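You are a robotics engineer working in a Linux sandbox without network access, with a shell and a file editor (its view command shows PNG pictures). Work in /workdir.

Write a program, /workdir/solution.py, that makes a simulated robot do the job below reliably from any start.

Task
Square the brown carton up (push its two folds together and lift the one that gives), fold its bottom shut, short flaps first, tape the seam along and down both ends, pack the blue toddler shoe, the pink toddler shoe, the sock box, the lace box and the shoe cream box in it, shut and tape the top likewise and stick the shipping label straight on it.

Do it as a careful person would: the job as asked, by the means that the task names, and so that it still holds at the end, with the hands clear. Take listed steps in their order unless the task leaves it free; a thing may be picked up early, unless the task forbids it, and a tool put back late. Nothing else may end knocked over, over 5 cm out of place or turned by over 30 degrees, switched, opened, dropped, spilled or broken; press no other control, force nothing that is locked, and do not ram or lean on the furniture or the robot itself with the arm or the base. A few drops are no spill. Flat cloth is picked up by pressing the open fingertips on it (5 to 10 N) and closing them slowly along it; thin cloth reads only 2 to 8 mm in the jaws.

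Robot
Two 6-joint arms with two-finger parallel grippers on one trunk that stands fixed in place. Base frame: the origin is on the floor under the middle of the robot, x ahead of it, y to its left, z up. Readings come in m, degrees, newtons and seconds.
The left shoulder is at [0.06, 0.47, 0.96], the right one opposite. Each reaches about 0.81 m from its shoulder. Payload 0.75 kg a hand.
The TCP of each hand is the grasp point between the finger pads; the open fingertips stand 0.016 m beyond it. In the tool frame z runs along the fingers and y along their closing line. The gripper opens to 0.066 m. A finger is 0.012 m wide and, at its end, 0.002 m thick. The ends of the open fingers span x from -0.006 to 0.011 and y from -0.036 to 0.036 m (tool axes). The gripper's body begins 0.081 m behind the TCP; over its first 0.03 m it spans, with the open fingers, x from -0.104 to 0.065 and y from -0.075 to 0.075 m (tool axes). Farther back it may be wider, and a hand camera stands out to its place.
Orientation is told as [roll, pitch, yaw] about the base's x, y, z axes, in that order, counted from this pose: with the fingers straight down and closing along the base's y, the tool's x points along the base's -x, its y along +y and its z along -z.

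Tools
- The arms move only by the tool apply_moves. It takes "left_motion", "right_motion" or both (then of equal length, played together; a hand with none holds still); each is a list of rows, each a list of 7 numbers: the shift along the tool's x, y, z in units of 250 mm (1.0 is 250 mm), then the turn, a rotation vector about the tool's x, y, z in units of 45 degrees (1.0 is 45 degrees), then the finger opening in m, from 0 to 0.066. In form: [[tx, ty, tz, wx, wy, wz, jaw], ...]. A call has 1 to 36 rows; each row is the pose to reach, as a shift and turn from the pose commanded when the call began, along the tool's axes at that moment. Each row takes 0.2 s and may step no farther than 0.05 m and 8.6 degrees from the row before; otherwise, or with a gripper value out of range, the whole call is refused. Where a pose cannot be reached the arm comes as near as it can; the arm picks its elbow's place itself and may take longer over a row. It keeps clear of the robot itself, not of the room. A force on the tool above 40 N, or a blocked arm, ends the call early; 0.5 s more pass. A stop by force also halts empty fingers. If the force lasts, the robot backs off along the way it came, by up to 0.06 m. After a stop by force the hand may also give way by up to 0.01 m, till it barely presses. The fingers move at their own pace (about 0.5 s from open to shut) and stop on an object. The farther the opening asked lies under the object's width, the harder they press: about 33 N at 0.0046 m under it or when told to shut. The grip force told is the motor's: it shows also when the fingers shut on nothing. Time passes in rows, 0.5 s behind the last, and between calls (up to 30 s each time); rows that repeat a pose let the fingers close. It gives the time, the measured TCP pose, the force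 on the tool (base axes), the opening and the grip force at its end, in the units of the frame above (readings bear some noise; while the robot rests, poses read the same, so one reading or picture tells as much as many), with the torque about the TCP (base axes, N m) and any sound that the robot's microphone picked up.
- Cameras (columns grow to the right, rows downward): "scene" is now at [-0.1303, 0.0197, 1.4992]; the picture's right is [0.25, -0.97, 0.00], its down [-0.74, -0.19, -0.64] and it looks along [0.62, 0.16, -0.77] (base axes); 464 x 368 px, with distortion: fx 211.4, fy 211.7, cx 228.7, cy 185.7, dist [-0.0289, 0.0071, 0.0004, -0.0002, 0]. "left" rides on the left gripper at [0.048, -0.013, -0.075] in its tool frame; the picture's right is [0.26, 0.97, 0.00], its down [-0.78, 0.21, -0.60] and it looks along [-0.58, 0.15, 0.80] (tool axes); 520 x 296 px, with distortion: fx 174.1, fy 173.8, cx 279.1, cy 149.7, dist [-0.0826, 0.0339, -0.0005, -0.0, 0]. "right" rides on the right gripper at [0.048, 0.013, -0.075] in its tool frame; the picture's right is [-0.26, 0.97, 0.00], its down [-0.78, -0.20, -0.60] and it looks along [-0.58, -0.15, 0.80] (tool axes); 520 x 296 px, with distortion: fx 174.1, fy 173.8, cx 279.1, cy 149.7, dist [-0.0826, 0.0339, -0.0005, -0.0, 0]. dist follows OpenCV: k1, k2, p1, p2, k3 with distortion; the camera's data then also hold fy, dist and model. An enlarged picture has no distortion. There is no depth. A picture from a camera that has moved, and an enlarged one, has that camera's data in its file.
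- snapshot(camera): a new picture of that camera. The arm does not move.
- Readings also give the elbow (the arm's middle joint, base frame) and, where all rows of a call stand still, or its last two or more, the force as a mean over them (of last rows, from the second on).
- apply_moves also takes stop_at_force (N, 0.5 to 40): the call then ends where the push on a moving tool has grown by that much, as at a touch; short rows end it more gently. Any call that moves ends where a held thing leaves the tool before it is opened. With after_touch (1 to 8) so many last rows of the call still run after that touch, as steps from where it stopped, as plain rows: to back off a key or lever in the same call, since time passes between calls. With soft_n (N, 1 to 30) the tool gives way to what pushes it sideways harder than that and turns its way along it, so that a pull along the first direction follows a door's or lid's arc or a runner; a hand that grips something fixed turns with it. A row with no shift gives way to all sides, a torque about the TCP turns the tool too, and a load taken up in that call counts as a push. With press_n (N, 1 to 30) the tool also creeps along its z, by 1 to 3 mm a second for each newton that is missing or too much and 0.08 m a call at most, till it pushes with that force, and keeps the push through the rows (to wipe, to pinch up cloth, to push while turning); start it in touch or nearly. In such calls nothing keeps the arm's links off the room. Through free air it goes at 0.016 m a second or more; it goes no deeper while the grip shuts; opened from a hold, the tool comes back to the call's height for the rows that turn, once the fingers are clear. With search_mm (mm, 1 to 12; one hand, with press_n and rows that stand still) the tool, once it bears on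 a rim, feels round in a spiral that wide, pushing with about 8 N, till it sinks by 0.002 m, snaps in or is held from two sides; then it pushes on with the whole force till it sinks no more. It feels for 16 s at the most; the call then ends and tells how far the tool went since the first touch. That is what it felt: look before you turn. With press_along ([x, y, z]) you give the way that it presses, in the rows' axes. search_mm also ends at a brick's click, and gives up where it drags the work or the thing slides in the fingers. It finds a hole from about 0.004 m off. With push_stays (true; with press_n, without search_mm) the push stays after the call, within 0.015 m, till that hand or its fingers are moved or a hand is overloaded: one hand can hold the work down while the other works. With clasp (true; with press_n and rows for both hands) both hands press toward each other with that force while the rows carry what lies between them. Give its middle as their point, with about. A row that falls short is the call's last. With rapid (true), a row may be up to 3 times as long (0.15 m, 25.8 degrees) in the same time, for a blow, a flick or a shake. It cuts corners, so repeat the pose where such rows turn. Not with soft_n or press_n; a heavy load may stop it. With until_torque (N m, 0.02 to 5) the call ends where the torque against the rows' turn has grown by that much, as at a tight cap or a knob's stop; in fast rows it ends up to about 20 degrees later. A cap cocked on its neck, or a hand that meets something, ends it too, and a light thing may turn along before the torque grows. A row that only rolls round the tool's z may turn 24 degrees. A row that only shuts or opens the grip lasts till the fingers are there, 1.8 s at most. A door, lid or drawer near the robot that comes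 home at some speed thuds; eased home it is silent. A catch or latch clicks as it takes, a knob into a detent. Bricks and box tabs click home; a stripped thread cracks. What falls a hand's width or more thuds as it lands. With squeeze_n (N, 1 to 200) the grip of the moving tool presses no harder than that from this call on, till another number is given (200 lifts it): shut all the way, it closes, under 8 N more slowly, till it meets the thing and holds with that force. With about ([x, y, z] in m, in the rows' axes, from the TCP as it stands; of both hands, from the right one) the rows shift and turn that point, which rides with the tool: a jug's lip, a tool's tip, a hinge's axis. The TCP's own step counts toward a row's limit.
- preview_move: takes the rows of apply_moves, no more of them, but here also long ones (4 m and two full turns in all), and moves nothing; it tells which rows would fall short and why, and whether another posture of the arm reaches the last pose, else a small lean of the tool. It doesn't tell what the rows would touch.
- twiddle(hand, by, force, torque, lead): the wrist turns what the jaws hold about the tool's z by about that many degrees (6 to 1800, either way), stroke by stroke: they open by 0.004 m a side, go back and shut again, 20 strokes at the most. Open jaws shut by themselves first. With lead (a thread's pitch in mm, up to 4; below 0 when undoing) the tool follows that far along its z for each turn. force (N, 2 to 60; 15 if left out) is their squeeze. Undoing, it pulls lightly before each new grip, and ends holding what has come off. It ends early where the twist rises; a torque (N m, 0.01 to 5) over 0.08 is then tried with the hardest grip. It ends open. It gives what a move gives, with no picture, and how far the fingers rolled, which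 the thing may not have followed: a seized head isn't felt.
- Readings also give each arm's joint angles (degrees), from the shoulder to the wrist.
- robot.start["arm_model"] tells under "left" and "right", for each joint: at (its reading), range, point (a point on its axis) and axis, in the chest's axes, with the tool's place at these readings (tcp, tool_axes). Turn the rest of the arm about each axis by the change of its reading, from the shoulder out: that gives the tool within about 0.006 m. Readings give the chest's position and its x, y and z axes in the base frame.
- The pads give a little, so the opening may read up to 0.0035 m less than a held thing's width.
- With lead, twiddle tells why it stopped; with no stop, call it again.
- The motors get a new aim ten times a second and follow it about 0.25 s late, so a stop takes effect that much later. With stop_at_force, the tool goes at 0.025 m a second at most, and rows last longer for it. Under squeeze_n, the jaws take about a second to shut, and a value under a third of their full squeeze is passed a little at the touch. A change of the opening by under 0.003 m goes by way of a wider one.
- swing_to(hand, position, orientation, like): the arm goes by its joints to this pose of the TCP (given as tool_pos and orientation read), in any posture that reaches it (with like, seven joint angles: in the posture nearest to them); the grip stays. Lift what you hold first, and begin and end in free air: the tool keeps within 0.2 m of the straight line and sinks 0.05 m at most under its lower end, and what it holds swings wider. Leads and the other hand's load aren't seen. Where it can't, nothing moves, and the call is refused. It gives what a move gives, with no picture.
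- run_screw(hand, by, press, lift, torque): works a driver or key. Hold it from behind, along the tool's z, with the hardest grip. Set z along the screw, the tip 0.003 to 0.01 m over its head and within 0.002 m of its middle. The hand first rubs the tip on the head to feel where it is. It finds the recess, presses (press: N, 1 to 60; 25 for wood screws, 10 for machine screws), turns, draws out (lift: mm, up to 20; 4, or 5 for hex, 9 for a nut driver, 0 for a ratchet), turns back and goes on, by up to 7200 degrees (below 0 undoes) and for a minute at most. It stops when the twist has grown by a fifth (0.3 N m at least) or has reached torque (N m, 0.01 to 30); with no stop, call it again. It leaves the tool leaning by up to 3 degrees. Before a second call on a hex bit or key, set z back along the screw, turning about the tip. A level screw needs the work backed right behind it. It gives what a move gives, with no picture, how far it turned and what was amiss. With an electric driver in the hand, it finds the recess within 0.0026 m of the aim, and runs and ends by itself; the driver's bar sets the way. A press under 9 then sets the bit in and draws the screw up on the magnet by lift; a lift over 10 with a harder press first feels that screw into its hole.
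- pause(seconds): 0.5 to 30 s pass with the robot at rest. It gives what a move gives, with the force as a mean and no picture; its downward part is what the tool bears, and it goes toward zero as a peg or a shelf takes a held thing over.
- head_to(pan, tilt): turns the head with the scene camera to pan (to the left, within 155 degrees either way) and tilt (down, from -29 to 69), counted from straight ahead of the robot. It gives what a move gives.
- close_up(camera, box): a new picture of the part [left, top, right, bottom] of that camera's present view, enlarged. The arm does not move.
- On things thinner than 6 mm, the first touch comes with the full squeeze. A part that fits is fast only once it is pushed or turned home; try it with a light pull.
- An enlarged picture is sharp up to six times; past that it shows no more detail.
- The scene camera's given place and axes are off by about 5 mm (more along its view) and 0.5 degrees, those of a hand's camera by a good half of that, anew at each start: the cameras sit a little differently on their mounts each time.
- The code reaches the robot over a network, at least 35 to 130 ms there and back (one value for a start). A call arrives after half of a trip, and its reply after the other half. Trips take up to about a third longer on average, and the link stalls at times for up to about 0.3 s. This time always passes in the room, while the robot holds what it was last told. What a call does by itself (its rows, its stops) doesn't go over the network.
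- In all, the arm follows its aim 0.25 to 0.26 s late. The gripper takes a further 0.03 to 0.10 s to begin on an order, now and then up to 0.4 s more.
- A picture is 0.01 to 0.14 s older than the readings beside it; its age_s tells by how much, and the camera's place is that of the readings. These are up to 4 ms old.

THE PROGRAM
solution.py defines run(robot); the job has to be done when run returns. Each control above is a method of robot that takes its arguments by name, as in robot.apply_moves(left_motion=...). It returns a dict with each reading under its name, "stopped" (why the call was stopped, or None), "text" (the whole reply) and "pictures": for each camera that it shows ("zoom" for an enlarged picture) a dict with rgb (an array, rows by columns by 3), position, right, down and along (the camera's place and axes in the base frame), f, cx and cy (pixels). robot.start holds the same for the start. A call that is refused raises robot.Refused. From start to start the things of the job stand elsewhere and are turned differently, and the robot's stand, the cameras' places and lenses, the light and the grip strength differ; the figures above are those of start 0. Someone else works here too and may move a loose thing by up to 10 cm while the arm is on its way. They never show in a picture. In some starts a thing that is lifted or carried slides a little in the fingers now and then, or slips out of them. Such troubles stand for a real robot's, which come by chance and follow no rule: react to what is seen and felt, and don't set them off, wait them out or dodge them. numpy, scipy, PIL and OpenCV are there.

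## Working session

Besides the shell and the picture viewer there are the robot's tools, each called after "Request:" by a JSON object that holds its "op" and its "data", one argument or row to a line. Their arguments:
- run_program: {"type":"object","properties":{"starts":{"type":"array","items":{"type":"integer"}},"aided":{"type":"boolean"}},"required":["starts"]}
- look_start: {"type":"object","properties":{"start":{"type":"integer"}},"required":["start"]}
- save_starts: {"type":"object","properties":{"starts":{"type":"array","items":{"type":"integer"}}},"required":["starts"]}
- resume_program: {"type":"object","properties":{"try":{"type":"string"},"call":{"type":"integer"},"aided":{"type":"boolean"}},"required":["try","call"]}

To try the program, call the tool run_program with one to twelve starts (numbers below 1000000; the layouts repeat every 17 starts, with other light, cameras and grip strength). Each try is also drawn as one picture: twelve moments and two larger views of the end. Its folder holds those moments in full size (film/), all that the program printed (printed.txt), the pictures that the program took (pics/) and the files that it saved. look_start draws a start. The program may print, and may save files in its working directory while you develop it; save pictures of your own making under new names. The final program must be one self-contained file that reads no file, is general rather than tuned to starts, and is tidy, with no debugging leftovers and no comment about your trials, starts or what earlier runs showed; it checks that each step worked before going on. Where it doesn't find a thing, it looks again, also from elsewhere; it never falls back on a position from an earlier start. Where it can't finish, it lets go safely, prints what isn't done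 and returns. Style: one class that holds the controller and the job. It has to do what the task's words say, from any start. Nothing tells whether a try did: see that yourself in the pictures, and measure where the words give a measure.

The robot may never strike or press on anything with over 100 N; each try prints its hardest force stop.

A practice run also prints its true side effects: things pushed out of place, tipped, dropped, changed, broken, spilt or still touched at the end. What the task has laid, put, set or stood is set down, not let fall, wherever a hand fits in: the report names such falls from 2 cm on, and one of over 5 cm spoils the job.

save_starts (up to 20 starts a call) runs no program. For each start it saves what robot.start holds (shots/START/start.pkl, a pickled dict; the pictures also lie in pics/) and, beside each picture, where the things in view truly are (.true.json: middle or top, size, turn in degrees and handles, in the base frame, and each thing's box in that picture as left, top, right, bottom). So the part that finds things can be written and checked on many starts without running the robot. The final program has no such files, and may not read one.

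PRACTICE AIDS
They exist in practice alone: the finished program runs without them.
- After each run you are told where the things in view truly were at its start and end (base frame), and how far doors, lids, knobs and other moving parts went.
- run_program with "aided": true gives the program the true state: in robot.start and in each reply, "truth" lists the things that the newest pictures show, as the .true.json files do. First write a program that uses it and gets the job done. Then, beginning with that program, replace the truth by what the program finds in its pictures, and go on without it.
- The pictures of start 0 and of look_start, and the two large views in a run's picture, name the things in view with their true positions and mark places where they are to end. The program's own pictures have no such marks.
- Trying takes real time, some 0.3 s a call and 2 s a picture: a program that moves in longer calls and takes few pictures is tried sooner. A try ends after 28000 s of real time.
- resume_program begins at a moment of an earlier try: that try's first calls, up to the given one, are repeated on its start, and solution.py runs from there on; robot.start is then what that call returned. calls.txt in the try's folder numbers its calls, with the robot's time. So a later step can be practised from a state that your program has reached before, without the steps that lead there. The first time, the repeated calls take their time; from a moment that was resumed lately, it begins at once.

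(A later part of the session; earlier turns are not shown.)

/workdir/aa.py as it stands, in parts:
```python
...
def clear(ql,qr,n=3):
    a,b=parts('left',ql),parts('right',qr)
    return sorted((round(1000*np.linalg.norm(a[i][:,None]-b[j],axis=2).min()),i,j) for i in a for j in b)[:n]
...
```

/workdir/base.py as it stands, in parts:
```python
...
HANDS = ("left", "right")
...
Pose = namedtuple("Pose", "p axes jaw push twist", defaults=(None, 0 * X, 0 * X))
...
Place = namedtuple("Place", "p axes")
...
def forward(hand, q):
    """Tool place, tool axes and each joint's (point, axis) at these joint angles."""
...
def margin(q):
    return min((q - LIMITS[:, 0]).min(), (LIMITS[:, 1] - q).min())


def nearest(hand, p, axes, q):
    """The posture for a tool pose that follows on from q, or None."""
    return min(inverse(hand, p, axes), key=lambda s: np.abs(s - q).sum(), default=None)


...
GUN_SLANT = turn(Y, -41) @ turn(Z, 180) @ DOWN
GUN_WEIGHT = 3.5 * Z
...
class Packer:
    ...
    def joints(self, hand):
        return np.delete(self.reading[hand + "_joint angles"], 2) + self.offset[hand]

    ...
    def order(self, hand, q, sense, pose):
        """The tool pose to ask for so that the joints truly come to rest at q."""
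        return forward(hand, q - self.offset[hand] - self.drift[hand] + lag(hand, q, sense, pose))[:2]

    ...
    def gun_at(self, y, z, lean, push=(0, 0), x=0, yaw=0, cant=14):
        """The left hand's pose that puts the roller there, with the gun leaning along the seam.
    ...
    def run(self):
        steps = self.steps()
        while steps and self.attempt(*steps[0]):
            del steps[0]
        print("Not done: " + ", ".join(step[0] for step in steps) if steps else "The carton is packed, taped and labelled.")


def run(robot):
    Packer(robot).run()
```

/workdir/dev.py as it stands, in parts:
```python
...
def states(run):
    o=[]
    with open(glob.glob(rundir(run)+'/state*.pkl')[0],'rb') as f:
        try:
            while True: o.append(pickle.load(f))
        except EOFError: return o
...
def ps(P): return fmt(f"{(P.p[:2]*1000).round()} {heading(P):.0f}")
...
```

```bash
cd /workdir && export OMP_NUM_THREADS=1 && cat > t30.py <<'E'
import sys,re,numpy as np
from dev import *
import base
from base import *
def show(run):
    S=states(run)
    out=[]
    for n,s,r in S:
        if not s.get('held') or s.get('box') is None: continue
        held=Place(*s['held']); box=Place(*s['box']); aim=Pose(*s['aim']['left'])
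        q=np.delete(r['left_joint angles'],2)+s['offset']['left']
        p,A=forward('left',q)[:2]
        ro=((p+A@held.p)-box.p)@box.axes
        ra=((aim.p+aim.axes@held.p)-box.p)@box.axes
        if ra[1]<-0.13 and ra[2]<0.02:
            M=(box.axes.T@r['left_wrist_torque']); F=box.axes.T@r['left_wrist_force']
            push=box.axes.T@(aim.push-GUN_WEIGHT)
            sw=Rot.from_matrix(GUN_SLANT@held.axes).as_rotvec(degrees=True)
            print(run[-3:],n,'top' if box.p[2]<0.9 else 'bot','aim',(ra*1000).round(),'err',((ro-ra)*1000).round(),'push',push.round(1)[1],'M',M.round(2),'F',F.round(),'grip',r['left_finger_force'],'sw',sw.round()[1],round(np.linalg.norm(held.p)*1000),r.get('heard',''))
for a in sys.argv[1:]: show(a)
E
python t30.py 128_start240 | head -32; python t30.py 128_start241 | head -34;  python t30.py 128_start238 128_start239 128_start242 | grep top
```

```text
240 403 bot aim [  -4. -154.  -51.] err [-1. -1. -5.] push 0.0 M [ 0.12  0.03 -0.01] F [ 3. -3. -2.] grip 21.4 sw 0.0 190 
240 404 bot aim [  -4. -141.  -48.] err [ 6. 20. -5.] push 7.5 M [-0.7  -0.11  0.15] F [ 6. -9. -4.] grip 21.9 sw 0.0 190 rip
240 405 bot aim [  -4. -141.  -30.] err [ 6. 22. -4.] push 7.5 M [-0.71 -0.14  0.06] F [ 0. -5. -8.] grip 22.3 sw 0.0 190 
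240 406 bot aim [  -4. -141.  -11.] err [ 4. 22. -7.] push 7.5 M [-0.7  -0.14  0.08] F [ 1. -5. -8.] grip 22.1 sw 0.0 190 rip
240 407 bot aim [  -4. -141.    7.] err [ 5. 23. -6.] push 7.5 M [-0.8  -0.2   0.13] F [ 1. -5. -7.] grip 21.7 sw 0.0 190 
240 711 top aim [  -4. -154.  -51.] err [-5.  0. -8.] push 0.0 M [ 0.1  -0.03  0.05] F [ 1. -1. -2.] grip 22.1 sw 2.0 192 
240 712 top aim [  -4. -141.  -48.] err [  5.  23. -11.] push 7.5 M [-0.79  0.02  0.06] F [ 5. -9. -5.] grip 22.1 sw 2.0 192 rip
240 713 top aim [  -4. -141.  -30.] err [ 6. 25. -9.] push 7.5 M [-0.72  0.01  0.03] F [ 2. -5. -5.] grip 22.1 sw 2.0 192 snap, rip
240 714 top aim [  -4. -141.  -11.] err [  7.  25. -10.] push 7.5 M [-0.71 -0.14  0.01] F [ 1. -4. -8.] grip 22.3 sw 2.0 192 
240 715 top aim [  -4. -141.    7.] err [  7.  25. -11.] push 7.5 M [-0.63 -0.15  0.04] F [ 1. -4. -8.] grip 22.3 sw 2.0 192 
240 716 top aim [  -4. -156.   -4.] err [-3.  0. -4.] push 0.0 M [ 0.08 -0.1  -0.03] F [-4.  7. -4.] grip 22.4 sw 2.0 192 
240 725 top aim [   0. -154.  -51.] err [-2.  1. -6.] push 0.0 M [ 0.08 -0.01 -0.01] F [ 6. -8. -4.] grip 22.0 sw 6.0 197 
240 726 top aim [   0. -141.  -48.] err [ 8. 23. -7.] push 8.5 M [-0.96 -0.11  0.2 ] F [  5. -12.  -5.] grip 22.2 sw 6.0 197 rip
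240 727 top aim [   0. -141.  -30.] err [ 9. 24. -6.] push 8.5 M [-0.85 -0.24  0.07] F [ 1. -5. -8.] grip 22.0 sw 6.0 197 snap, rip
240 728 top aim [   0. -141.  -11.] err [ 9. 24. -8.] push 8.5 M [-0.81 -0.21  0.03] F [ 0. -5. -8.] grip 21.6 sw 6.0 197 
240 729 top aim [   0. -141.    7.] err [11. 25. -5.] push 8.5 M [-0.59 -0.08  0.11] F [-0. -4. -6.] grip 21.6 sw 6.0 197 
240 730 top aim [  -0. -156.    2.] err [-2. -1.  2.] push 0.0 M [ 0.17 -0.12 -0.05] F [-4.  9. -7.] grip 21.7 sw 6.0 197 
240 739 top aim [  16. -154.  -51.] err [-4.  2. -9.] push 0.0 M [ 0.09 -0.01  0.01] F [ 5. -9. -4.] grip 21.9 sw 4.0 200 
240 740 top aim [  18. -134.  -56.] err [0. 0. 0.] push 5.0 M [-0.55 -0.06  0.08] F [ 4. -8. -5.] grip 22.2 sw 4.0 200 
240 741 top aim [  19. -132.  -56.] err [0. 0. 0.] push 7.5 M [-0.45 -0.06  0.02] F [ 3. -6. -5.] grip 21.6 sw 4.0 200 
240 742 top aim [  19. -132.  -56.] err [0. 0. 0.] push 7.5 M [-0.45 -0.04  0.06] F [ 3. -7. -6.] grip 21.9 sw 4.0 200 
240 743 top aim [  19. -132.  -56.] err [1. 0. 1.] push 7.5 M [-0.46 -0.09  0.04] F [ 3. -6. -5.] grip 22.2 sw 4.0 200 
240 744 top aim [  19. -132.  -56.] err [1. 2. 2.] push 7.5 M [-0.43 -0.03  0.07] F [ 2. -5. -4.] grip 21.7 sw 4.0 200 
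240 745 top aim [  19. -132.  -56.] err [1. 2. 2.] push 7.5 M [-0.42 -0.03  0.07] F [ 3. -6. -4.] grip 22.0 sw 4.0 200 
240 800 top aim [  -4. -154.  -51.] err [-5. -2. -6.] push 0.0 M [0.1  0.03 0.  ] F [ 1. -2. -3.] grip 21.9 sw 5.0 194 
240 801 top aim [  -4. -141.  -48.] err [ 7. 21. -7.] push 7.5 M [-0.82 -0.04  0.  ] F [  5. -10.  -5.] grip 22.3 sw 5.0 194 rip, snap, rip
240 802 top aim [  -4. -141.  -30.] err [ 7. 22. -6.] push 7.5 M [-0.67 -0.17  0.  ] F [ 1. -5. -7.] grip 21.8 sw 5.0 194 snap, rip
240 803 top aim [  -4. -141.  -11.] err [ 7. 23. -7.] push 7.5 M [-0.65 -0.1   0.05] F [ 1. -6. -7.] grip 21.9 sw 5.0 194 
240 804 top aim [  -4. -141.    7.] err [ 9. 22. -6.] push 7.5 M [-0.59 -0.12  0.05] F [ 1. -4. -6.] grip 22.0 sw 5.0 194 
240 805 top aim [  -4. -156.    1.] err [-3.  2.  1.] push 0.0 M [ 0.16 -0.07 -0.01] F [-4.  7. -6.] grip 21.4 sw 5.0 194 
240 814 top aim [  -0. -154.  -51.] err [-4. -1. -6.] push 0.0 M [ 0.11 -0.01  0.02] F [ 3. -6. -3.] grip 21.9 sw 6.0 197 
240 815 top aim [  -0. -141.  -48.] err [ 6. 22. -7.] push 8.5 M [-0.93 -0.1   0.19] F [  6. -12.  -5.] grip 21.9 sw 6.0 197 rip
241 402 bot aim [  -4. -154.  -51.] err [-4.  0. -7.] push 0.0 M [ 0.01 -0.   -0.04] F [ 6. -5. -2.] grip 21.3 sw 9.0 194 
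241 403 bot aim [  -4. -141.  -48.] err [ 4. 24. -6.] push 7.5 M [-0.61 -0.09  0.07] F [ 5. -7. -3.] grip 21.2 sw 9.0 194 
241 404 bot aim [  -4. -141.  -30.] err [ 4. 26. -4.] push 7.5 M [-0.55 -0.08  0.07] F [-1. -2. -6.] grip 21.0 sw 9.0 194 
241 405 bot aim [  -4. -156.  -34.] err [-3.  1. -1.] push 0.0 M [ 0.13 -0.    0.01] F [-4.  5. -6.] grip 20.9 sw 9.0 194 
241 414 bot aim [  -0. -154.  -51.] err [-2.  3. -7.] push 0.0 M [0.05 0.03 0.01] F [ 6. -6. -2.] grip 21.0 sw 7.0 198 
241 415 bot aim [  -0. -141.  -48.] err [ 5. 28. -6.] push 8.5 M [-0.8  -0.13  0.08] F [ 6. -9. -2.] grip 21.1 sw 7.0 198 
241 416 bot aim [  -0. -141.  -30.] err [ 5. 30. -4.] push 8.5 M [-0.91 -0.15  0.01] F [-0. -4. -9.] grip 20.8 sw 7.0 198 rip
241 417 bot aim [  -0. -141.  -11.] err [ 6. 29. -3.] push 8.5 M [-0.85 -0.14 -0.04] F [-3. -2. -7.] grip 21.0 sw 7.0 198 rip
241 418 bot aim [  -0. -141.    7.] err [ 7. 30.  3.] push 8.5 M [-0.61 -0.02  0.02] F [-5.  0. -5.] grip 20.7 sw 7.0 198 rip
241 713 top aim [  -4. -154.  -51.] err [-3.  3. -9.] push 0.0 M [0.06 0.01 0.  ] F [ 6. -9. -4.] grip 21.0 sw 9.0 192 
241 714 top aim [  -4. -141.  -48.] err [ 6. 23. -9.] push 7.5 M [-0.68  0.07  0.15] F [  4. -10.  -4.] grip 21.1 sw 9.0 192 
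241 715 top aim [  -4. -141.  -30.] err [ 7. 28. -8.] push 7.5 M [-0.55 -0.11  0.04] F [ 0. -3. -7.] grip 21.1 sw 9.0 192 
241 716 top aim [  -4. -156.  -38.] err [-4.  2.  0.] push 0.0 M [ 0.02 -0.12 -0.08] F [-4.  7. -5.] grip 21.0 sw 9.0 192 
241 725 top aim [  -0. -154.  -51.] err [-4.  4. -9.] push 0.0 M [ 0.03  0.01 -0.01] F [ 5. -8. -4.] grip 21.6 sw 8.0 201 
241 726 top aim [  -0. -141.  -48.] err [ 7. 29. -9.] push 8.5 M [-0.71  0.05  0.12] F [  5. -10.  -3.] grip 21.2 sw 8.0 201 rip
241 727 top aim [  -0. -141.  -30.] err [  7.  32. -10.] push 8.5 M [-0.74 -0.16  0.1 ] F [-0. -4. -7.] grip 20.7 sw 8.0 201 
241 728 top aim [  -0. -141.  -11.] err [ 8. 31. -8.] push 8.5 M [-0.39 -0.06  0.1 ] F [ 3. -7. -4.] grip 20.9 sw 8.0 201 
241 729 top aim [  -0. -141.    7.] err [  9.  32. -10.] push 8.5 M [-0.75 -0.15  0.09] F [-1. -2. -7.] grip 20.8 sw 8.0 201 
241 730 top aim [  -0. -156.   -3.] err [-5.  2. -2.] push 0.0 M [ 0.08 -0.07 -0.03] F [-5.  8. -6.] grip 21.1 sw 8.0 201 
241 739 top aim [  16. -154.  -51.] err [-4.  0. -4.] push 0.0 M [ 0.04 -0.01  0.  ] F [ 2. -2. -3.] grip 21.2 sw 7.0 205 
241 807 top aim [  -4. -154.  -51.] err [-2.  2. -9.] push 0.0 M [ 0.04  0.01 -0.03] F [ 5. -6. -4.] grip 21.3 sw 8.0 193 
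241 808 top aim [  -4. -141.  -48.] err [ 6. 22. -8.] push 7.5 M [-0.69  0.12  0.16] F [  5. -11.  -4.] grip 20.8 sw 8.0 193 
241 809 top aim [  -4. -141.  -30.] err [ 5. 27. -8.] push 7.5 M [-0.63 -0.11  0.02] F [ 0. -4. -8.] grip 20.9 sw 8.0 193 
241 810 top aim [  -4. -156.  -38.] err [-4. -2.  1.] push 0.0 M [ 0.13 -0.05 -0.04] F [-3.  4. -5.] grip 20.7 sw 8.0 193 
241 819 top aim [  -0. -154.  -51.] err [-4.  3. -8.] push 0.0 M [0.02 0.02 0.02] F [ 5. -8. -3.] grip 21.0 sw 8.0 199 
241 820 top aim [  -0. -141.  -48.] err [10. 28. -8.] push 8.5 M [-0.66 -0.04  0.13] F [  6. -10.  -4.] grip 21.5 sw 8.0 199 rip
241 822 top aim [  -0. -141.  -30.] err [ 6. 20. -2.] push 8.5 M [-0.13 -0.06  0.  ] F [ 0. -2. -7.] grip 20.8 sw 8.0 199 
241 823 top aim [  -0. -141.  -11.] err [ 7. 19. -1.] push 8.5 M [-0.17 -0.09  0.01] F [ 1. -1. -8.] grip 21.4 sw 8.0 199 
241 824 top aim [  -0. -141.    7.] err [ 6. 20.  1.] push 8.5 M [-0.06 -0.05  0.  ] F [ 1.  0. -8.] grip 21.0 sw 8.0 199 
241 825 top aim [  -0. -156.    8.] err [-15. -24.  11.] push 0.0 M [ 0.06 -0.14 -0.05] F [-5.  7. -7.] grip 20.8 sw 8.0 199 
241 834 top aim [  16. -154.  -51.] err [-13. -25.   0.] push 0.0 M [ 0.04 -0.    0.03] F [ 5. -9. -3.] grip 20.8 sw 7.0 203 
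241 835 top aim [  16. -141.  -48.] err [ 2.  7. -1.] push 7.5 M [-0.27 -0.04  0.06] F [ 5. -9. -4.] grip 20.8 sw 7.0 203 
241 836 top aim [  16. -141.  -30.] err [ 2.  9. -0.] push 7.5 M [-0.23 -0.11  0.  ] F [ 0. -2. -8.] grip 20.8 sw 7.0 203 
241 837 top aim [  16. -156.  -30.] err [-13. -29.   9.] push 0.0 M [ 0.06 -0.14 -0.06] F [-4.  7. -7.] grip 21.4 sw 7.0 203 
238 765 top aim [  -4. -154.  -51.] err [ 2. -0.  2.] push 0.0 M [0.08 0.03 0.03] F [ 0. -0. -3.] grip 31.8 sw -0.0 187 
238 766 top aim [  -4. -141.  -48.] err [ 4.  8. -3.] push 7.5 M [-1.1   0.07  0.05] F [  4. -12.  -4.] grip 33.4 sw -0.0 187 rip
238 767 top aim [  -4. -141.  -30.] err [ 4. 12. -5.] push 7.5 M [-1.08 -0.1  -0.08] F [ 1. -6. -8.] grip 32.9 sw -0.0 187 rip
238 768 top aim [  -4. -141.  -11.] err [ 4. 12. -5.] push 7.5 M [-1.03 -0.07 -0.05] F [ 0. -5. -8.] grip 33.1 sw -0.0 187 rip
238 769 top aim [  -4. -141.    7.] err [ 9. 17.  0.] push 7.5 M [-0.47  0.06 -0.03] F [-1. -3. -4.] grip 33.3 sw -0.0 187 rip
239 737 top aim [  -4. -154.  -51.] err [-0. -2.  0.] push 0.0 M [0.07 0.04 0.01] F [ 1. -2. -2.] grip 32.7 sw 4.0 193 
239 738 top aim [  -4. -141.  -48.] err [ 4. 12. -4.] push 7.5 M [-0.92  0.1   0.14] F [  4. -12.  -4.] grip 32.5 sw 4.0 193 rip
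239 739 top aim [  -4. -141.  -30.] err [ 6. 17. -3.] push 7.5 M [-0.91 -0.12  0.03] F [ 0. -6. -7.] grip 32.9 sw 4.0 193 rip
239 740 top aim [  -4. -141.  -11.] err [ 8. 17. -4.] push 7.5 M [-0.86 -0.13  0.05] F [-1. -5. -8.] grip 32.9 sw 4.0 193 rip
239 741 top aim [  -4. -141.    7.] err [ 9. 17. -4.] push 7.5 M [-0.69 -0.06  0.01] F [-1. -4. -6.] grip 33.2 sw 4.0 193 
242 672 top aim [  -4. -154.  -51.] err [-1.  0. -2.] push 0.0 M [0.07 0.02 0.02] F [ 1. -2. -2.] grip 32.9 sw -0.0 195 
242 673 top aim [  -4. -141.  -48.] err [ 4. 18. -6.] push 7.5 M [-1.07  0.06  0.14] F [  6. -11.  -6.] grip 32.8 sw -0.0 195 rip
242 674 top aim [  -4. -141.  -30.] err [ 3. 20. -8.] push 7.5 M [-1.03 -0.15  0.07] F [ 1. -5. -8.] grip 33.3 sw -0.0 195 snap, rip
242 675 top aim [  -4. -141.  -11.] err [ 4. 20. -9.] push 7.5 M [-0.97 -0.2   0.05] F [ 1. -5. -8.] grip 32.7 sw -0.0 195 rip
242 676 top aim [  -4. -141.    7.] err [ 4. 20. -9.] push 7.5 M [-0.92 -0.18  0.04] F [-0. -5. -8.] grip 32.8 sw -0.0 195 ripException ignored on flushing sys.stdout:
BrokenPipeError: [Errno 32] Broken pipe
```

```bash
cd /workdir && export OMP_NUM_THREADS=1 && sed -i "s/'grip',r\['left_finger_force'\]/'w',round(r['left_gripper_width']*1000,1),'R',(box.axes.T@r['right_wrist_force']).round()/" t30.py && python t30.py 128_start240 | tail -n +31 | grep -v "push 0.0" | head -22 | sed 's/\. / /g; s/  */ /g'; python t30.py 128_start241 2>/dev/null| head -17 | sed 's/\. / /g; s/  */ /g'; python t30.py 127_start211 | sed 's/\. / /g; s/  */ /g' | head -30; grep -n "^GUN_\|^CLOSING\|^UPENDED" base.py
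```

```text
240 815 top aim [ -0 -141 -48.] err [ 6 22 -7.] push 8.5 M [-0.93 -0.1 0.19] F [ 6 -12 -5.] w 23.1 R [-0 1 18.] sw 6.0 197 rip
240 817 top aim [ -0 -141 -30.] err [ 9 19 -0.] push 8.5 M [-0.32 -0.16 0.02] F [ 1 -1 -8.] w 22.8 R [ 1 1 19.] sw 6.0 197 snap, rip
240 818 top aim [ -0 -141 -11.] err [ 8 20 0.] push 8.5 M [-0.37 -0.13 0.01] F [ 1 -2 -7.] w 22.8 R [ 0 -0 18.] sw 6.0 197 
240 819 top aim [ -0 -141 7.] err [ 7 24 1.] push 8.5 M [-0.11 -0.02 0 ] F [ 1 -1 -7.] w 22.4 R [ 0 0 18.] sw 6.0 197 
240 830 top aim [ 16 -141 -48.] err [ 3 5 -2.] push 7.5 M [-0.41 -0.16 0.06] F [ 4 -10 -4.] w 21.8 R [ 0 -0 19.] sw 3.0 200 rip
240 831 top aim [ 16 -141 -30.] err [ 2 10 0.] push 7.5 M [-0.36 -0.11 0.05] F [ 0 -4 -7.] w 21.8 R [ 0 -1 18.] sw 3.0 200 
240 832 top aim [ 16 -141 -11.] err [ 3 10 0.] push 7.5 M [-0.35 -0.13 0.04] F [ 0 -2 -7.] w 21.8 R [ 0 -0 20.] sw 3.0 200 
240 833 top aim [ 16 -141 7.] err [ 6 18 2.] push 7.5 M [-0.09 -0.03 0.01] F [ 0 -2 -8.] w 21.8 R [ 1 -0 19.] sw 3.0 200 
240 844 top aim [ -18 -141 -48.] err [ 5 13 1.] push 9.0 M [-0.41 -0.08 0.06] F [ 5 -9 -5.] w 21.8 R [ 0 -0 19.] sw 3.0 204 
240 845 top aim [ -18 -141 -30.] err [ 4 14 1.] push 9.0 M [-0.44 -0.16 0.03] F [-0 -3 -7.] w 21.8 R [ 1 -0 18.] sw 3.0 204 
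240 856 top aim [ -4 -141 -48.] err [ 7 15 0.] push 11.0 M [-0.93 -0.15 0.04] F [ 5 -11 -5.] w 20.4 R [ 0 -1 18.] sw 2.0 208 rip
240 857 top aim [ -4 -141 -30.] err [ 5 19 1.] push 11.0 M [-0.75 -0.23 0.05] F [-0 -4 -8.] w 20.7 R [-0 -1 18.] sw 2.0 208 
240 858 top aim [ -4 -141 -11.] err [ 6 19 1.] push 11.0 M [-0.77 -0.21 0.06] F [-0 -5 -7.] w 20.7 R [ 1 -0 19.] sw 2.0 208 
240 859 top aim [ -4 -141 7.] err [ 8 24 4.] push 11.0 M [-0.38 0.03 0.04] F [-1 -3 -7.] w 20.1 R [-0 1 19.] sw 2.0 208 
240 931 top aim [ -4 -141 -48.] err [ 8 19 -8.] push 7.5 M [-0.65 -0.02 0.03] F [ 4 -10 -5.] w 23.5 R [ 0 -1 18.] sw 3.0 193 rip
240 932 top aim [ -4 -141 -30.] err [ 8 22 -10.] push 7.5 M [-0.65 -0.2 0.05] F [ 0 -3 -7.] w 23.5 R [-0 0 18.] sw 3.0 193 snap, rip
240 933 top aim [ -4 -141 -11.] err [ 8 22 -9.] push 7.5 M [-0.71 -0.13 0.02] F [-0 -4 -8.] w 23.5 R [ 0 0 17.] sw 3.0 193 
240 934 top aim [ -4 -141 7.] err [ 9 22 -8.] push 7.5 M [-0.68 -0.19 0.03] F [-0 -5 -7.] w 23.5 R [ 0 0 18.] sw 3.0 193 
240 945 top aim [ -0 -141 -48.] err [11 20 -3.] push 8.5 M [-0.86 -0.07 0.09] F [ 5 -10 -5.] w 22.8 R [ 0 1 18.] sw 6.0 197 rip
240 947 top aim [ -0 -141 -30.] err [ 7 19 -2.] push 8.5 M [-0.4 -0.14 0.08] F [ 1 -2 -7.] w 22.8 R [-0 -0 18.] sw 6.0 197 
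240 948 top aim [ -0 -141 -11.] err [ 6 18 -2.] push 8.5 M [-0.4 -0.13 0.05] F [ 0 -2 -7.] w 22.8 R [ 0 -0 18.] sw 6.0 197 
240 949 top aim [ -0 -141 7.] err [ 6 22 -1.] push 8.5 M [-0.13 -0.02 0.05] F [ 1 -1 -5.] w 22.4 R [-0 0 19.] sw 6.0 197 
241 402 bot aim [ -4 -154 -51.] err [-4 0 -7.] push 0.0 M [ 0.01 -0 -0.04] F [ 6 -5 -2.] w 22.0 R [ 1 -0 19.] sw 9.0 194 
241 403 bot aim [ -4 -141 -48.] err [ 4 24 -6.] push 7.5 M [-0.61 -0.09 0.07] F [ 5 -7 -3.] w 23.2 R [-0 -1 19.] sw 9.0 194 
241 404 bot aim [ -4 -141 -30.] err [ 4 26 -4.] push 7.5 M [-0.55 -0.08 0.07] F [-1 -2 -6.] w 23.2 R [-0 1 19.] sw 9.0 194 
241 405 bot aim [ -4 -156 -34.] err [-3 1 -1.] push 0.0 M [ 0.13 -0 0.01] F [-4 5 -6.] w 22.0 R [ 0 0 19.] sw 9.0 194 
241 414 bot aim [ -0 -154 -51.] err [-2 3 -7.] push 0.0 M [0.05 0.03 0.01] F [ 6 -6 -2.] w 22.0 R [ 0 0 19.] sw 7.0 198 
241 415 bot aim [ -0 -141 -48.] err [ 5 28 -6.] push 8.5 M [-0.8 -0.13 0.08] F [ 6 -9 -2.] w 23.2 R [ 0 1 19.] sw 7.0 198 
241 416 bot aim [ -0 -141 -30.] err [ 5 30 -4.] push 8.5 M [-0.91 -0.15 0.01] F [-0 -4 -9.] w 23.2 R [-0 0 19.] sw 7.0 198 rip
241 417 bot aim [ -0 -141 -11.] err [ 6 29 -3.] push 8.5 M [-0.85 -0.14 -0.04] F [-3 -2 -7.] w 23.2 R [-0 1 19.] sw 7.0 198 rip
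241 418 bot aim [ -0 -141 7.] err [ 7 30 3.] push 8.5 M [-0.61 -0.02 0.02] F [-5 0 -5.] w 23.2 R [-1 -0 19.] sw 7.0 198 rip
241 713 top aim [ -4 -154 -51.] err [-3 3 -9.] push 0.0 M [0.06 0.01 0 ] F [ 6 -9 -4.] w 21.7 R [ 0 -0 19.] sw 9.0 192 
241 714 top aim [ -4 -141 -48.] err [ 6 23 -9.] push 7.5 M [-0.68 0.07 0.15] F [ 4 -10 -4.] w 23.2 R [ 1 0 19.] sw 9.0 192 
241 715 top aim [ -4 -141 -30.] err [ 7 28 -8.] push 7.5 M [-0.55 -0.11 0.04] F [ 0 -3 -7.] w 23.5 R [ 0 0 19.] sw 9.0 192 
241 716 top aim [ -4 -156 -38.] err [-4 2 0.] push 0.0 M [ 0.02 -0.12 -0.08] F [-4 7 -5.] w 21.7 R [-1 -0 19.] sw 9.0 192 
241 725 top aim [ -0 -154 -51.] err [-4 4 -9.] push 0.0 M [ 0.03 0.01 -0.01] F [ 5 -8 -4.] w 21.7 R [ 1 -2 19.] sw 8.0 201 
241 726 top aim [ -0 -141 -48.] err [ 7 29 -9.] push 8.5 M [-0.71 0.05 0.12] F [ 5 -10 -3.] w 22.9 R [ 0 0 18.] sw 8.0 201 rip
241 727 top aim [ -0 -141 -30.] err [ 7 32 -10.] push 8.5 M [-0.74 -0.16 0.1 ] F [-0 -4 -7.] w 23.2 R [ 1 1 20.] sw 8.0 201 
241 728 top aim [ -0 -141 -11.] err [ 8 31 -8.] push 8.5 M [-0.39 -0.06 0.1 ] F [ 3 -7 -4.] w 23.2 R [ 0 0 19.] sw 8.0 201 
211 427 bot aim [ -4 -154 -51.] err [-3 -1 1.] push 0.0 M [0.1 0.04 0.02] F [ 1 -0 -2.] w 22.0 R [-1 -1 21.] sw 1.0 192 
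211 428 bot aim [ -4 -141 -48.] err [-0 13 -5.] push 7.5 M [-0.91 -0.11 0.02] F [ 5 -9 -4.] w 23.6 R [-0 -0 22.] sw 1.0 192 rip
211 429 bot aim [ -4 -141 -30.] err [-1 13 -5.] push 7.5 M [-0.94 -0.22 -0.03] F [-0 -5 -7.] w 23.6 R [ 0 -0 23.] sw 1.0 192 
211 430 bot aim [ -4 -141 -11.] err [-0 14 -4.] push 7.5 M [-1 -0.18 -0.05] F [ 0 -5 -9.] w 23.6 R [-0 -0 22.] sw 1.0 192 rip
211 431 bot aim [ -4 -141 7.] err [ 1 14 -5.] push 7.5 M [-0.96 -0.14 -0.03] F [-0 -6 -7.] w 23.6 R [-0 0 22.] sw 1.0 192 rip
211 722 top aim [ -4 -154 -51.] err [ 3 -3 1.] push 0.0 M [0.06 0.03 0.02] F [ 1 -2 -2.] w 22.0 R [-0 -0 21.] sw 0.0 196 
211 723 top aim [ -4 -141 -48.] err [12 19 -0.] push 7.5 M [-0.63 0.06 0.16] F [ 3 -9 -4.] w 23.2 R [-1 -1 20.] sw 0.0 196 
211 724 top aim [ -4 -141 -30.] err [13 21 -0.] push 7.5 M [-0.57 -0.11 0.03] F [-0 -4 -8.] w 23.2 R [-1 -1 20.] sw 0.0 196 rip
211 725 top aim [ -4 -141 -11.] err [11 21 -2.] push 7.5 M [-0.7 -0.18 0.04] F [ 1 -5 -7.] w 23.2 R [-0 0 21.] sw 0.0 196 
211 726 top aim [ -4 -141 7.] err [16 26 5.] push 7.5 M [-0.09 0.09 0.1 ] F [ 3 -5 -2.] w 23.2 R [-1 -1 21.] sw 0.0 196 
211 727 top aim [ -4 -156 12.] err [ 3 -2 5.] push 0.0 M [ 0.06 -0.1 -0.04] F [-3 7 -5.] w 22.0 R [-1 -1 20.] sw 0.0 196 
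211 736 top aim [ -0 -154 -51.] err [-4 -1 -6.] push 0.0 M [0.05 0.01 0 ] F [ 2 -3 -3.] w 21.6 R [-0 -1 20.] sw 2.0 200 
211 737 top aim [ -0 -141 -48.] err [ 4 20 -6.] push 8.5 M [-1.05 -0.09 0.14] F [ 5 -12 -5.] w 22.4 R [-0 -1 20.] sw 2.0 200 rip
211 738 top aim [ -0 -141 -30.] err [ 4 22 -6.] push 8.5 M [-0.97 -0.14 0.1 ] F [-0 -6 -8.] w 23.2 R [-0 -0 20.] sw 2.0 200 snap, rip
211 739 top aim [ -0 -141 -11.] err [ 5 23 -8.] push 8.5 M [-0.86 -0.12 0.08] F [-0 -5 -7.] w 23.2 R [-1 -0 21.] sw 2.0 200 rip
211 740 top aim [ -0 -141 7.] err [ 6 23 -7.] push 8.5 M [-0.88 -0.19 0.04] F [ 0 -5 -8.] w 23.2 R [-0 -0 20.] sw 2.0 200 rip
211 846 top aim [ -4 -154 -51.] err [-7 1 -5.] push 0.0 M [0.07 0.01 0 ] F [ 1 -4 -2.] w 21.6 R [-0 -1 21.] sw 1.0 193 
211 847 top aim [ -4 -141 -48.] err [ 3 21 -5.] push 7.5 M [-0.8 0.03 0.06] F [ 4 -10 -5.] w 23.6 R [-0 1 20.] sw 1.0 193 rip
211 848 top aim [ -4 -141 -30.] err [ 2 21 -6.] push 7.5 M [-0.77 -0.1 0.02] F [ 1 -4 -7.] w 23.6 R [-0 0 21.] sw 1.0 193 
211 849 top aim [ -4 -141 -11.] err [ 3 21 -5.] push 7.5 M [-0.72 -0.07 0 ] F [ 0 -4 -7.] w 23.6 R [ 0 -0 20.] sw 1.0 193 snap, rip
211 850 top aim [ -4 -141 7.] err [ 4 20 -5.] push 7.5 M [-0.68 -0.16 0.04] F [ 1 -4 -7.] w 23.6 R [-1 1 20.] sw 1.0 193 
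405:GUN_PLATE = vec((-45, 31, 28), (-45, -24, 28), (68, -24, 28), (150, 47, 28), (142, 56, 28)) / 1000
418:UPENDED = Place(vec(0.35, 0.085, 0.938), turn(Z, -44))
420:CLOSING = Place(vec(0.367, 0.093, 0.855), turn(Z, -26))
423:GUN_GRIP = vec(-0.05, -0.018, -0.012)
424:GUN_ROLLER = vec(0.141, -0.05, 0)
425:GUN_SLANT = turn(Y, -41) @ turn(Z, 180) @ DOWN
426:GUN_WEIGHT = 3.5 * Z
428:GUN_ROUND = [(y, z, lean, (0, 0), -0.08, 0, 2) for y, z, lean in ((0.2, 0.05, 10), (0.08, 0.07, -15), (-0.11, 0.07, -15))]
429:GUN_ROUND.append((-0.115, 0.045, -12))
```

```bash
cd /workdir && cat aa.py | head -50; grep -n "^def eased" -A16 base.py; grep -n "^def lag" -B3 -A16 base.py; grep -n "^def margin" -A5 base.py; cat dryall.py | head -40
```

```text
from dev import *
def parts(h,q):
    p,A,J=forward(h,q); P=[j[0] for j in J]; L=lambda a,b:np.linspace(a,b,12)
    return dict(upper=L(P[1],P[2]),fore=L(P[2],P[4]),wrist=L(P[4],p-0.08*A[:,2]),cam=np.array([p+A@vec(0.05,0,-0.075)]),hous=np.array([p+A@vec(-0.09,0,-0.11)]),rail=L(p+A@vec(0,-0.075,-0.08),p+A@vec(0,0.075,-0.08)))
def clear(ql,qr,n=3):
    a,b=parts('left',ql),parts('right',qr)
    return sorted((round(1000*np.linalg.norm(a[i][:,None]-b[j],axis=2).min()),i,j) for i in a for j in b)[:n]
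if __name__=='__main__':
  for run,calls in ((108,(663,664)),(105,(358,359,360,361,363,366,368,370,371))):
    for n,d,r in states(run):
        if n in calls:
            q=[np.delete(r[h+'_joint angles'],2) for h in HANDS]; print(run,n,clear(*q,5))
            qs=[nearest(h,*d['sent'][h],q[i]) for i,h in enumerate(HANDS)]; print('   sent',clear(*qs,3))
116:def eased(hand, pose, pivot=0.016 * Z):
117-    """The pose, leaned toward the shoulder about a point of the tool as far as its reach asks for."""
118-    shoulder, point = SHOULDER[hand], pose.p + pose.axes @ pivot
119-    for _ in range(60):
120-        wrist = pose.p - 0.2 * pose.axes[:, 2]
121-        if np.linalg.norm(wrist - shoulder) < 0.595 and inverse(hand, pose.p, pose.axes)[0][1] < 64:
122-            break
123-        axes = turn(np.cross(wrist - point, shoulder - point), 0.5) @ pose.axes
124-        pose = pose._replace(p=point - axes @ pivot, axes=axes)
125-    return pose
126-
127-
128-def reaching(hand, pose, bend=0):
129-    """The least twisted posture for a pose, with the wrist bent down (1) or up (-1) if asked; or None."""
130-    postures = [q for q in inverse(hand, pose.p, pose.axes) if margin(q) > 3 and q[4] * bend >= 0]
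131-    return min(postures, key=lambda q: abs(q[3]) + 0.3 * abs(q[5]), default=None)
132-
159-                a.jaw if b.jaw is None else b.jaw, a.push + t * (b.push - a.push), a.twist + t * (b.twist - a.twist))
160-
161-
162:def lag(hand, q, sense, pose):
163-    """How far the soft joints, rubbing in this sense, stay behind their orders under this pose's push."""
164-    p, axes, joints = forward(hand, q)
165-    lever = vec(*[np.cross(p - 0.12 * axes[:, 2] - point, axis)[2] for point, axis in joints])
166-    torque = vec(*[axis @ (np.cross(p - point, pose.push) + pose.twist) for point, axis in joints])
167-    return sense * FRICTION - SAG * lever + np.degrees(torque / STIFFNESS)
168-
169-
170-def as_view(picture):
171-    axes = Rot.from_matrix(np.column_stack([picture[k] for k in ("right", "down", "along")])).as_matrix()
172-    return View(picture["rgb"], vec(*picture["position"]), axes, picture["f"], vec(picture["cx"], picture["cy"]))
173-
174-
175-def project(view, points):
176-    local = (points - view.p) @ view.axes
177-    return view.centre + view.f * local[..., :2] / local[..., 2:]
178-
107:def margin(q):
108-    return min((q - LIMITS[:, 0]).min(), (LIMITS[:, 1] - q).min())
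109-
110-
111-def nearest(hand, p, axes, q):
112-    """The posture for a tool pose that follows on from q, or None."""
from dev import *
from lay import truth
import io,contextlib,traceback
cv2.setNumThreads(1)
import base; base.follow=lambda v,p,P:P; base.fit=lambda v,m,g,*a:g[0]; base.convincing=lambda *a:True; base.redness=lambda *a:np.ones(3)
def one(s):
    b=DryJob(Dry(s)); T=pickle.load(open('pics/lay.pkl','rb'))[s]; v=loadview(f'/workdir/shots/{s}/pics/000_scene.png'); v=sorted_out(v,bench_colour(v),uncovered(v,[])); g=search(v,THINGS['tape gun'],THINGS['tape gun'].area)
    g.p[0]=np.clip(g.p[0],0.44,0.5); T.setdefault('red tape gun',dict(centre=g.p,yaw=heading(g))); b.T=T; g=tplace(T,'tape gun')
    v=View(None,vec(0.45,-0.2,2),np.column_stack([-Y,-X,-Z]),500,vec(232,187)); P=at_height(v,np.indices((464,374)).T,TABLE)
    b.room=v._replace(kinds=2*((P[...,1]>g.p[1]-0.985)&(P[...,0]>(0.26 if 12<=s<=15 else 0.225))))
    o=io.StringIO()
    if not os.environ.get('ROOM'): b.put_aside=lambda *n:None; b.make_room=lambda:(setattr(b,'gun_spot',b.find('tape gun')),b.find('flat carton'))
    with contextlib.redirect_stdout(o):
        for i,(w,f,*a) in enumerate(b.steps()):
            try: f(*a)
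            except Exception as e: print('ERR',w,e,[f'{x.name}:{x.lineno}' for x in traceback.extract_tb(e.__traceback__)][1:-1]); b.park(*HANDS); b.box=b.box or UPENDED
            if b.robot.ymax>g.p[1]+0.21: print('ERR wall',w,round(g.p[1]+0.235-b.robot.ymax,3))
            b.robot.ymax=0
    t=o.getvalue().replace('[0] ','')
    if not os.environ.get('V'): t='\n'.join(l for l in t.split('\n') if 'ERR' in l)
    return [(l[:170],s) for l in t.split('\n') if l]
if __name__=='__main__':
    from multiprocessing import Pool
    D={}
    with Pool(2) as p:
        for l,s in sum(p.map(one,[int(a) for a in sys.argv[1:]] or range(17)),[]): D.setdefault(l,[]).append(s)
    for l in D: print(D[l],l)
    print('dry done')
```

```bash
cd /workdir && export OMP_NUM_THREADS=1 && cat > t31.py <<'E'
from dev import *
from aa import clear
import base
def job(run,n):
    for k,s,r in states(run):
        if k==n:
            b=Packer.__new__(Packer); b.__dict__.update(s); b.reading=r
            b.held=Place(*b.held); b.box=Place(*b.box); b.aim={h:Pose(*b.aim[h]) for h in HANDS}
            return b
def cl(b,sentl=None):
    q=[np.delete(b.reading[h+'_joint angles'],2) for h in HANDS]
    qs=[nearest(h,*(sentl if sentl and h=='left' else b.sent[h]),q[i]) for i,h in enumerate(HANDS)]
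    return clear(*qs,2), qs
for run,n in (('128_start240',712),('128_start240',726),('128_start240',815),('128_start241',820),('128_start241',714),('128_start238',766),('128_start242',673),('128_start240',404)):
    b=job(run,n); c,qs=cl(b); print(run,n,ps(b.box),c,qs[0].round(),qs[1].round())
for run,n in (('128_start240',815),('128_start240',404)):
    b=job(run,n)
    for y,lean,push,x,yaw,cant in ((-0.141,-9,7.5,-0.004,-7,3),(-0.141,-9,8.5,0,-7,3),(-0.141,-9,10.5,-0.004,-7,3),(-0.141,-9,10.5,-0.004,-7,7),(-0.126,-13.5,7.5,-0.004,-7,3),(-0.111,-18,7.5,-0.004,-7,3),(-0.141,-15,10.5,-0.004,-7,3),(-0.141,-9,10.5,-0.004,0,3),(-0.141,-9,10.5,-0.004,-14,3)):
      o=[]
      for z in (-0.048,-0.02,0.007):
        pose=b.gun_at(y,z,lean,(push,0),x,yaw,cant)
        q=nearest('left',pose.p,pose.axes,b.joints('left'))
        od=b.order('left',q,b.sense['left'],pose)
        c,qs=cl(b,od); o.append(c[0][0])
      print(y,lean,push,x,yaw,cant,o,c[0][1:],round(margin(qs[0])),'roller cmd',(((od[0]+od[1]@b.held.p)-b.box.p)@b.box.axes*1000).round())
E
python t31.py
```

```text
128_start240 712 [368 89] -26 [(121, 'rail', 'fore'), (132, 'wrist', 'fore')] [ 80.  29.  74. -57.  57.  65.] [ 51.  55.  56.  50.  50. -82.]
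128_start240 726 [368 89] -26 [(106, 'rail', 'fore'), (124, 'wrist', 'fore')] [ 78.  31.  67. -51.  61.  57.] [ 51.  55.  56.  50.  50. -82.]
128_start240 815 [370 94] -26 [(107, 'rail', 'fore'), (127, 'wrist', 'fore')] [ 78.  30.  69. -51.  60.  58.] [ 51.  55.  56.  51.  48. -82.]
128_start241 820 [369 99] -25 [(106, 'rail', 'fore'), (126, 'wrist', 'fore')] [ 76.  29.  67. -40.  59.  55.] [ 51.  56.  55.  47.  50. -82.]
128_start241 714 [366 93] -25 [(109, 'rail', 'fore'), (127, 'wrist', 'fore')] [ 77.  30.  66. -40.  60.  56.] [ 51.  55.  55.  47.  51. -82.]
128_start238 766 [365 92] -26 [(141, 'rail', 'fore'), (154, 'wrist', 'fore')] [ 81.  27.  78. -61.  54.  70.] [ 49.  55.  54.  52.  50. -80.]
128_start242 673 [369 92] -26 [(115, 'rail', 'fore'), (134, 'wrist', 'fore')] [ 78.  28.  76. -53.  56.  67.] [ 51.  56.  56.  50.  50. -82.]
128_start240 404 [353 87] -44 [(157, 'rail', 'hous'), (161, 'cam', 'rail')] [ 83.   9.  89. -52.  48.  49.] [ 54.  39.  69.  42.  38. -61.]
-0.141 -9 7.5 -0.004 -7 3 [113, 117, 127] ('rail', 'fore') 42 roller cmd [ 30. -95.  44.]
-0.141 -9 8.5 0 -7 3 [107, 112, 123] ('rail', 'fore') 41 roller cmd [ 36. -89.  44.]
-0.141 -9 10.5 -0.004 -7 3 [107, 113, 123] ('rail', 'fore') 42 roller cmd [ 36. -79.  45.]
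-0.141 -9 10.5 -0.004 -7 7 [124, 128, 136] ('rail', 'fore') 46 roller cmd [ 36. -82.  45.]
-0.126 -13.5 7.5 -0.004 -7 3 [114, 116, 123] ('rail', 'fore') 40 roller cmd [ 29. -81.  46.]
-0.111 -18 7.5 -0.004 -7 3 [116, 115, 120] ('rail', 'fore') 39 roller cmd [ 28. -68.  47.]
-0.141 -15 10.5 -0.004 -7 3 [104, 103, 110] ('rail', 'fore') 35 roller cmd [ 35. -82.  49.]
-0.141 -9 10.5 -0.004 0 3 [89, 96, 108] ('rail', 'fore') 37 roller cmd [ 34. -79.  46.]
-0.141 -9 10.5 -0.004 -14 3 [126, 130, 140] ('rail', 'fore') 46 roller cmd [ 37. -80.  43.]
-0.141 -9 7.5 -0.004 -7 3 [157, 174, 193] ('rail', 'hous') 61 roller cmd [ 20. -86.  39.]
-0.141 -9 8.5 0 -7 3 [152, 170, 190] ('rail', 'hous') 61 roller cmd [ 25. -80.  40.]
-0.141 -9 10.5 -0.004 -7 3 [150, 168, 188] ('rail', 'hous') 61 roller cmd [ 23. -69.  41.]
-0.141 -9 10.5 -0.004 -7 7 [154, 171, 191] ('rail', 'hous') 65 roller cmd [ 23. -71.  41.]
-0.126 -13.5 7.5 -0.004 -7 3 [158, 178, 197] ('rail', 'hous') 61 roller cmd [ 19. -72.  42.]
-0.111 -18 7.5 -0.004 -7 3 [155, 175, 196] ('cam', 'rail') 60 roller cmd [ 18. -59.  44.]
-0.141 -15 10.5 -0.004 -7 3 [160, 180, 194] ('rail', 'fore') 58 roller cmd [ 23. -71.  45.]
-0.141 -9 10.5 -0.004 0 3 [155, 173, 181] ('rail', 'fore') 57 roller cmd [ 22. -68.  43.]
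-0.141 -9 10.5 -0.004 -14 3 [144, 163, 183] ('rail', 'hous') 65 roller cmd [ 24. -70.  39.]
```

```bash
cd /workdir && export OMP_NUM_THREADS=1 && sed 's/ra\[1\]<-0.13 and ra\[2\]<0.02/ra[1]>0.14 and ra[1]<0.147 and ra[2]<0 and box.p[2]>0.9/' t30.py > t32.py && python t32.py 128_start250 128_start238 128_start239 128_start240 128_start241 128_start242 128_start243 128_start245 128_start247 128_start251 128_start252 128_start254 | sed 's/\. / /g; s/  */ /g; s/ M \[[^]]*\]//; s/ bot aim//; s/ sw [-0-9.]*//' | grep -v "push -4.5"; grep -h -o "[0-9.]*; [0-9.]*; [0-9.]*; 0;" runs/12[678]_*/log.txt | sort | uniq -c; grep -c seek runs/12[78]_*/log.txt | grep -v ":0"
```

```text
250 561 [ 5 144 -13.] err [ 0 -12 -3.] push -5.5 F [ 3 10 -8.] w 21.8 R [ 0 1 24.] 193 rip
250 562 [ 5 144 -52.] err [ 0 -11 3.] push -5.5 F [-3 -2 -2.] w 21.8 R [-1 1 24.] 193 
250 564 [ 17 144 -52.] err [ 0 -12 3.] push -6.3 F [-4 -1 -1.] w 21.8 R [ 1 2 23.] 193 
250 566 [ -7 144 -52.] err [ 1 -13 4.] push -6.3 F [-3 -1 -2.] w 21.8 R [ 0 0 24.] 193 
250 568 [ 27 144 -52.] err [ 1 -12 4.] push -6.3 F [-3 1 -2.] w 21.8 R [ 0 2 24.] 193 
250 569 [ 27 144 -52.] err [ 1 -12 4.] push -6.3 F [-3 -0 -2.] w 21.8 R [ 1 -3 7.] 193 
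250 570 [ 27 144 -52.] err [ 2 -23 3.] push -6.3 F [-1 -1 -3.] w 21.8 R [-0 -1 -3.] 193 
250 571 [ 27 144 -52.] err [ 2 -23 3.] push -6.3 F [-1 -1 -3.] w 21.8 R [1 1 3.] 193 
250 572 [ 27 144 -52.] err [ 2 -23 3.] push -6.3 F [-2 -2 -3.] w 21.8 R [2 1 3.] 193 
238 512 [ 5 144 -13.] err [ 1 -1 -2.] push -5.5 F [ 2 12 -8.] w 21.8 R [-0 0 23.] 193 rip
238 513 [ 5 144 -52.] err [ 1 -2 2.] push -5.5 F [-3 2 -1.] w 21.8 R [ 1 2 24.] 193 rip
239 470 [ 5 144 -13.] err [ 2 -1 -1.] push -5.5 F [ 2 12 -8.] w 21.8 R [-0 0 23.] 196 rip
239 471 [ 5 144 -52.] err [ 3 -0 2.] push -5.5 F [-3 4 -0.] w 21.8 R [ 0 -0 23.] 196 rip
240 424 [ 5 144 -13.] err [-1 -3 -0.] push -5.5 F [ 4 10 -8.] w 22.1 R [ 0 -0 22.] 194 rip
240 425 [ 5 144 -52.] err [-1 -3 4.] push -5.5 F [-3 -0 -2.] w 21.8 R [ 0 -0 21.] 194 rip
241 433 [ 5 144 -13.] err [ 1 -2 -1.] push -5.5 F [ 2 11 -6.] w 22.0 R [ 1 -0 22.] 200 rip
241 434 [ 5 144 -52.] err [ 1 -3 5.] push -5.5 F [-2 1 -1.] w 22.0 R [ 1 1 23.] 200 rip
242 422 [ 5 144 -13.] err [-0 -3 -1.] push -5.5 F [ 2 11 -7.] w 21.9 R [ 0 0 24.] 200 rip
242 423 [ 5 144 -52.] err [ 2 -3 2.] push -5.5 F [-2 1 -2.] w 21.8 R [ 1 -0 24.] 200 rip
243 455 [ 5 144 -13.] err [ 1 -2 -2.] push -5.5 F [ 2 10 -6.] w 21.9 R [ 0 2 24.] 196 rip
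243 456 [ 5 144 -52.] err [ 2 -3 3.] push -5.5 F [-2 2 -1.] w 21.9 R [ 0 2 24.] 196 rip
245 536 [ 5 144 -13.] err [ 1 -3 -1.] push -5.5 F [ 4 12 -7.] w 22.0 R [-0 2 25.] 198 rip
245 537 [ 5 144 -52.] err [ 2 -3 4.] push -5.5 F [-2 2 -1.] w 21.6 R [ 1 2 26.] 198 rip
247 383 [ 5 144 -13.] err [ 0 0 -1.] push -5.5 F [ 2 12 -7.] w 21.9 R [ 0 -1 23.] 188 rip
247 384 [ 5 144 -52.] err [1 1 4.] push -5.5 F [-4 3 -1.] w 21.9 R [ 0 1 21.] 188 rip
251 486 [ 5 144 -13.] err [ 2 -4 -2.] push -5.5 F [ 2 10 -8.] w 22.1 R [ 0 0 23.] 190 rip
251 487 [ 5 144 -52.] err [ 2 -4 4.] push -5.5 F [-2 2 -1.] w 22.1 R [ 0 1 24.] 190 rip
252 481 [ 5 144 -13.] err [ 1 -7 -3.] push -5.5 F [ 2 8 -7.] w 21.9 R [-1 1 24.] 196 rip
252 482 [ 5 144 -52.] err [ 0 -6 3.] push -5.5 F [-2 0 -2.] w 21.9 R [ 0 -1 24.] 196 rip
      1 0; 11; 11; 0;
      5 0; 7.5; 7.5; 0;
      3 0; 9; 9; 0;
      2 11; 11; 11; 0;
      8 7.5; 7.5; 7.5; 0;
      6 8.5; 8.5; 8.5; 0;
runs/127_start211/log.txt:4
runs/127_start212/log.txt:2
runs/127_start214/log.txt:1
runs/127_start215/log.txt:4
runs/127_start217/log.txt:4
runs/127_start218/log.txt:4
runs/128_start240/log.txt:1
runs/128_start242/log.txt:4
runs/128_start250/log.txt:3
runs/128_start252/log.txt:9
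```

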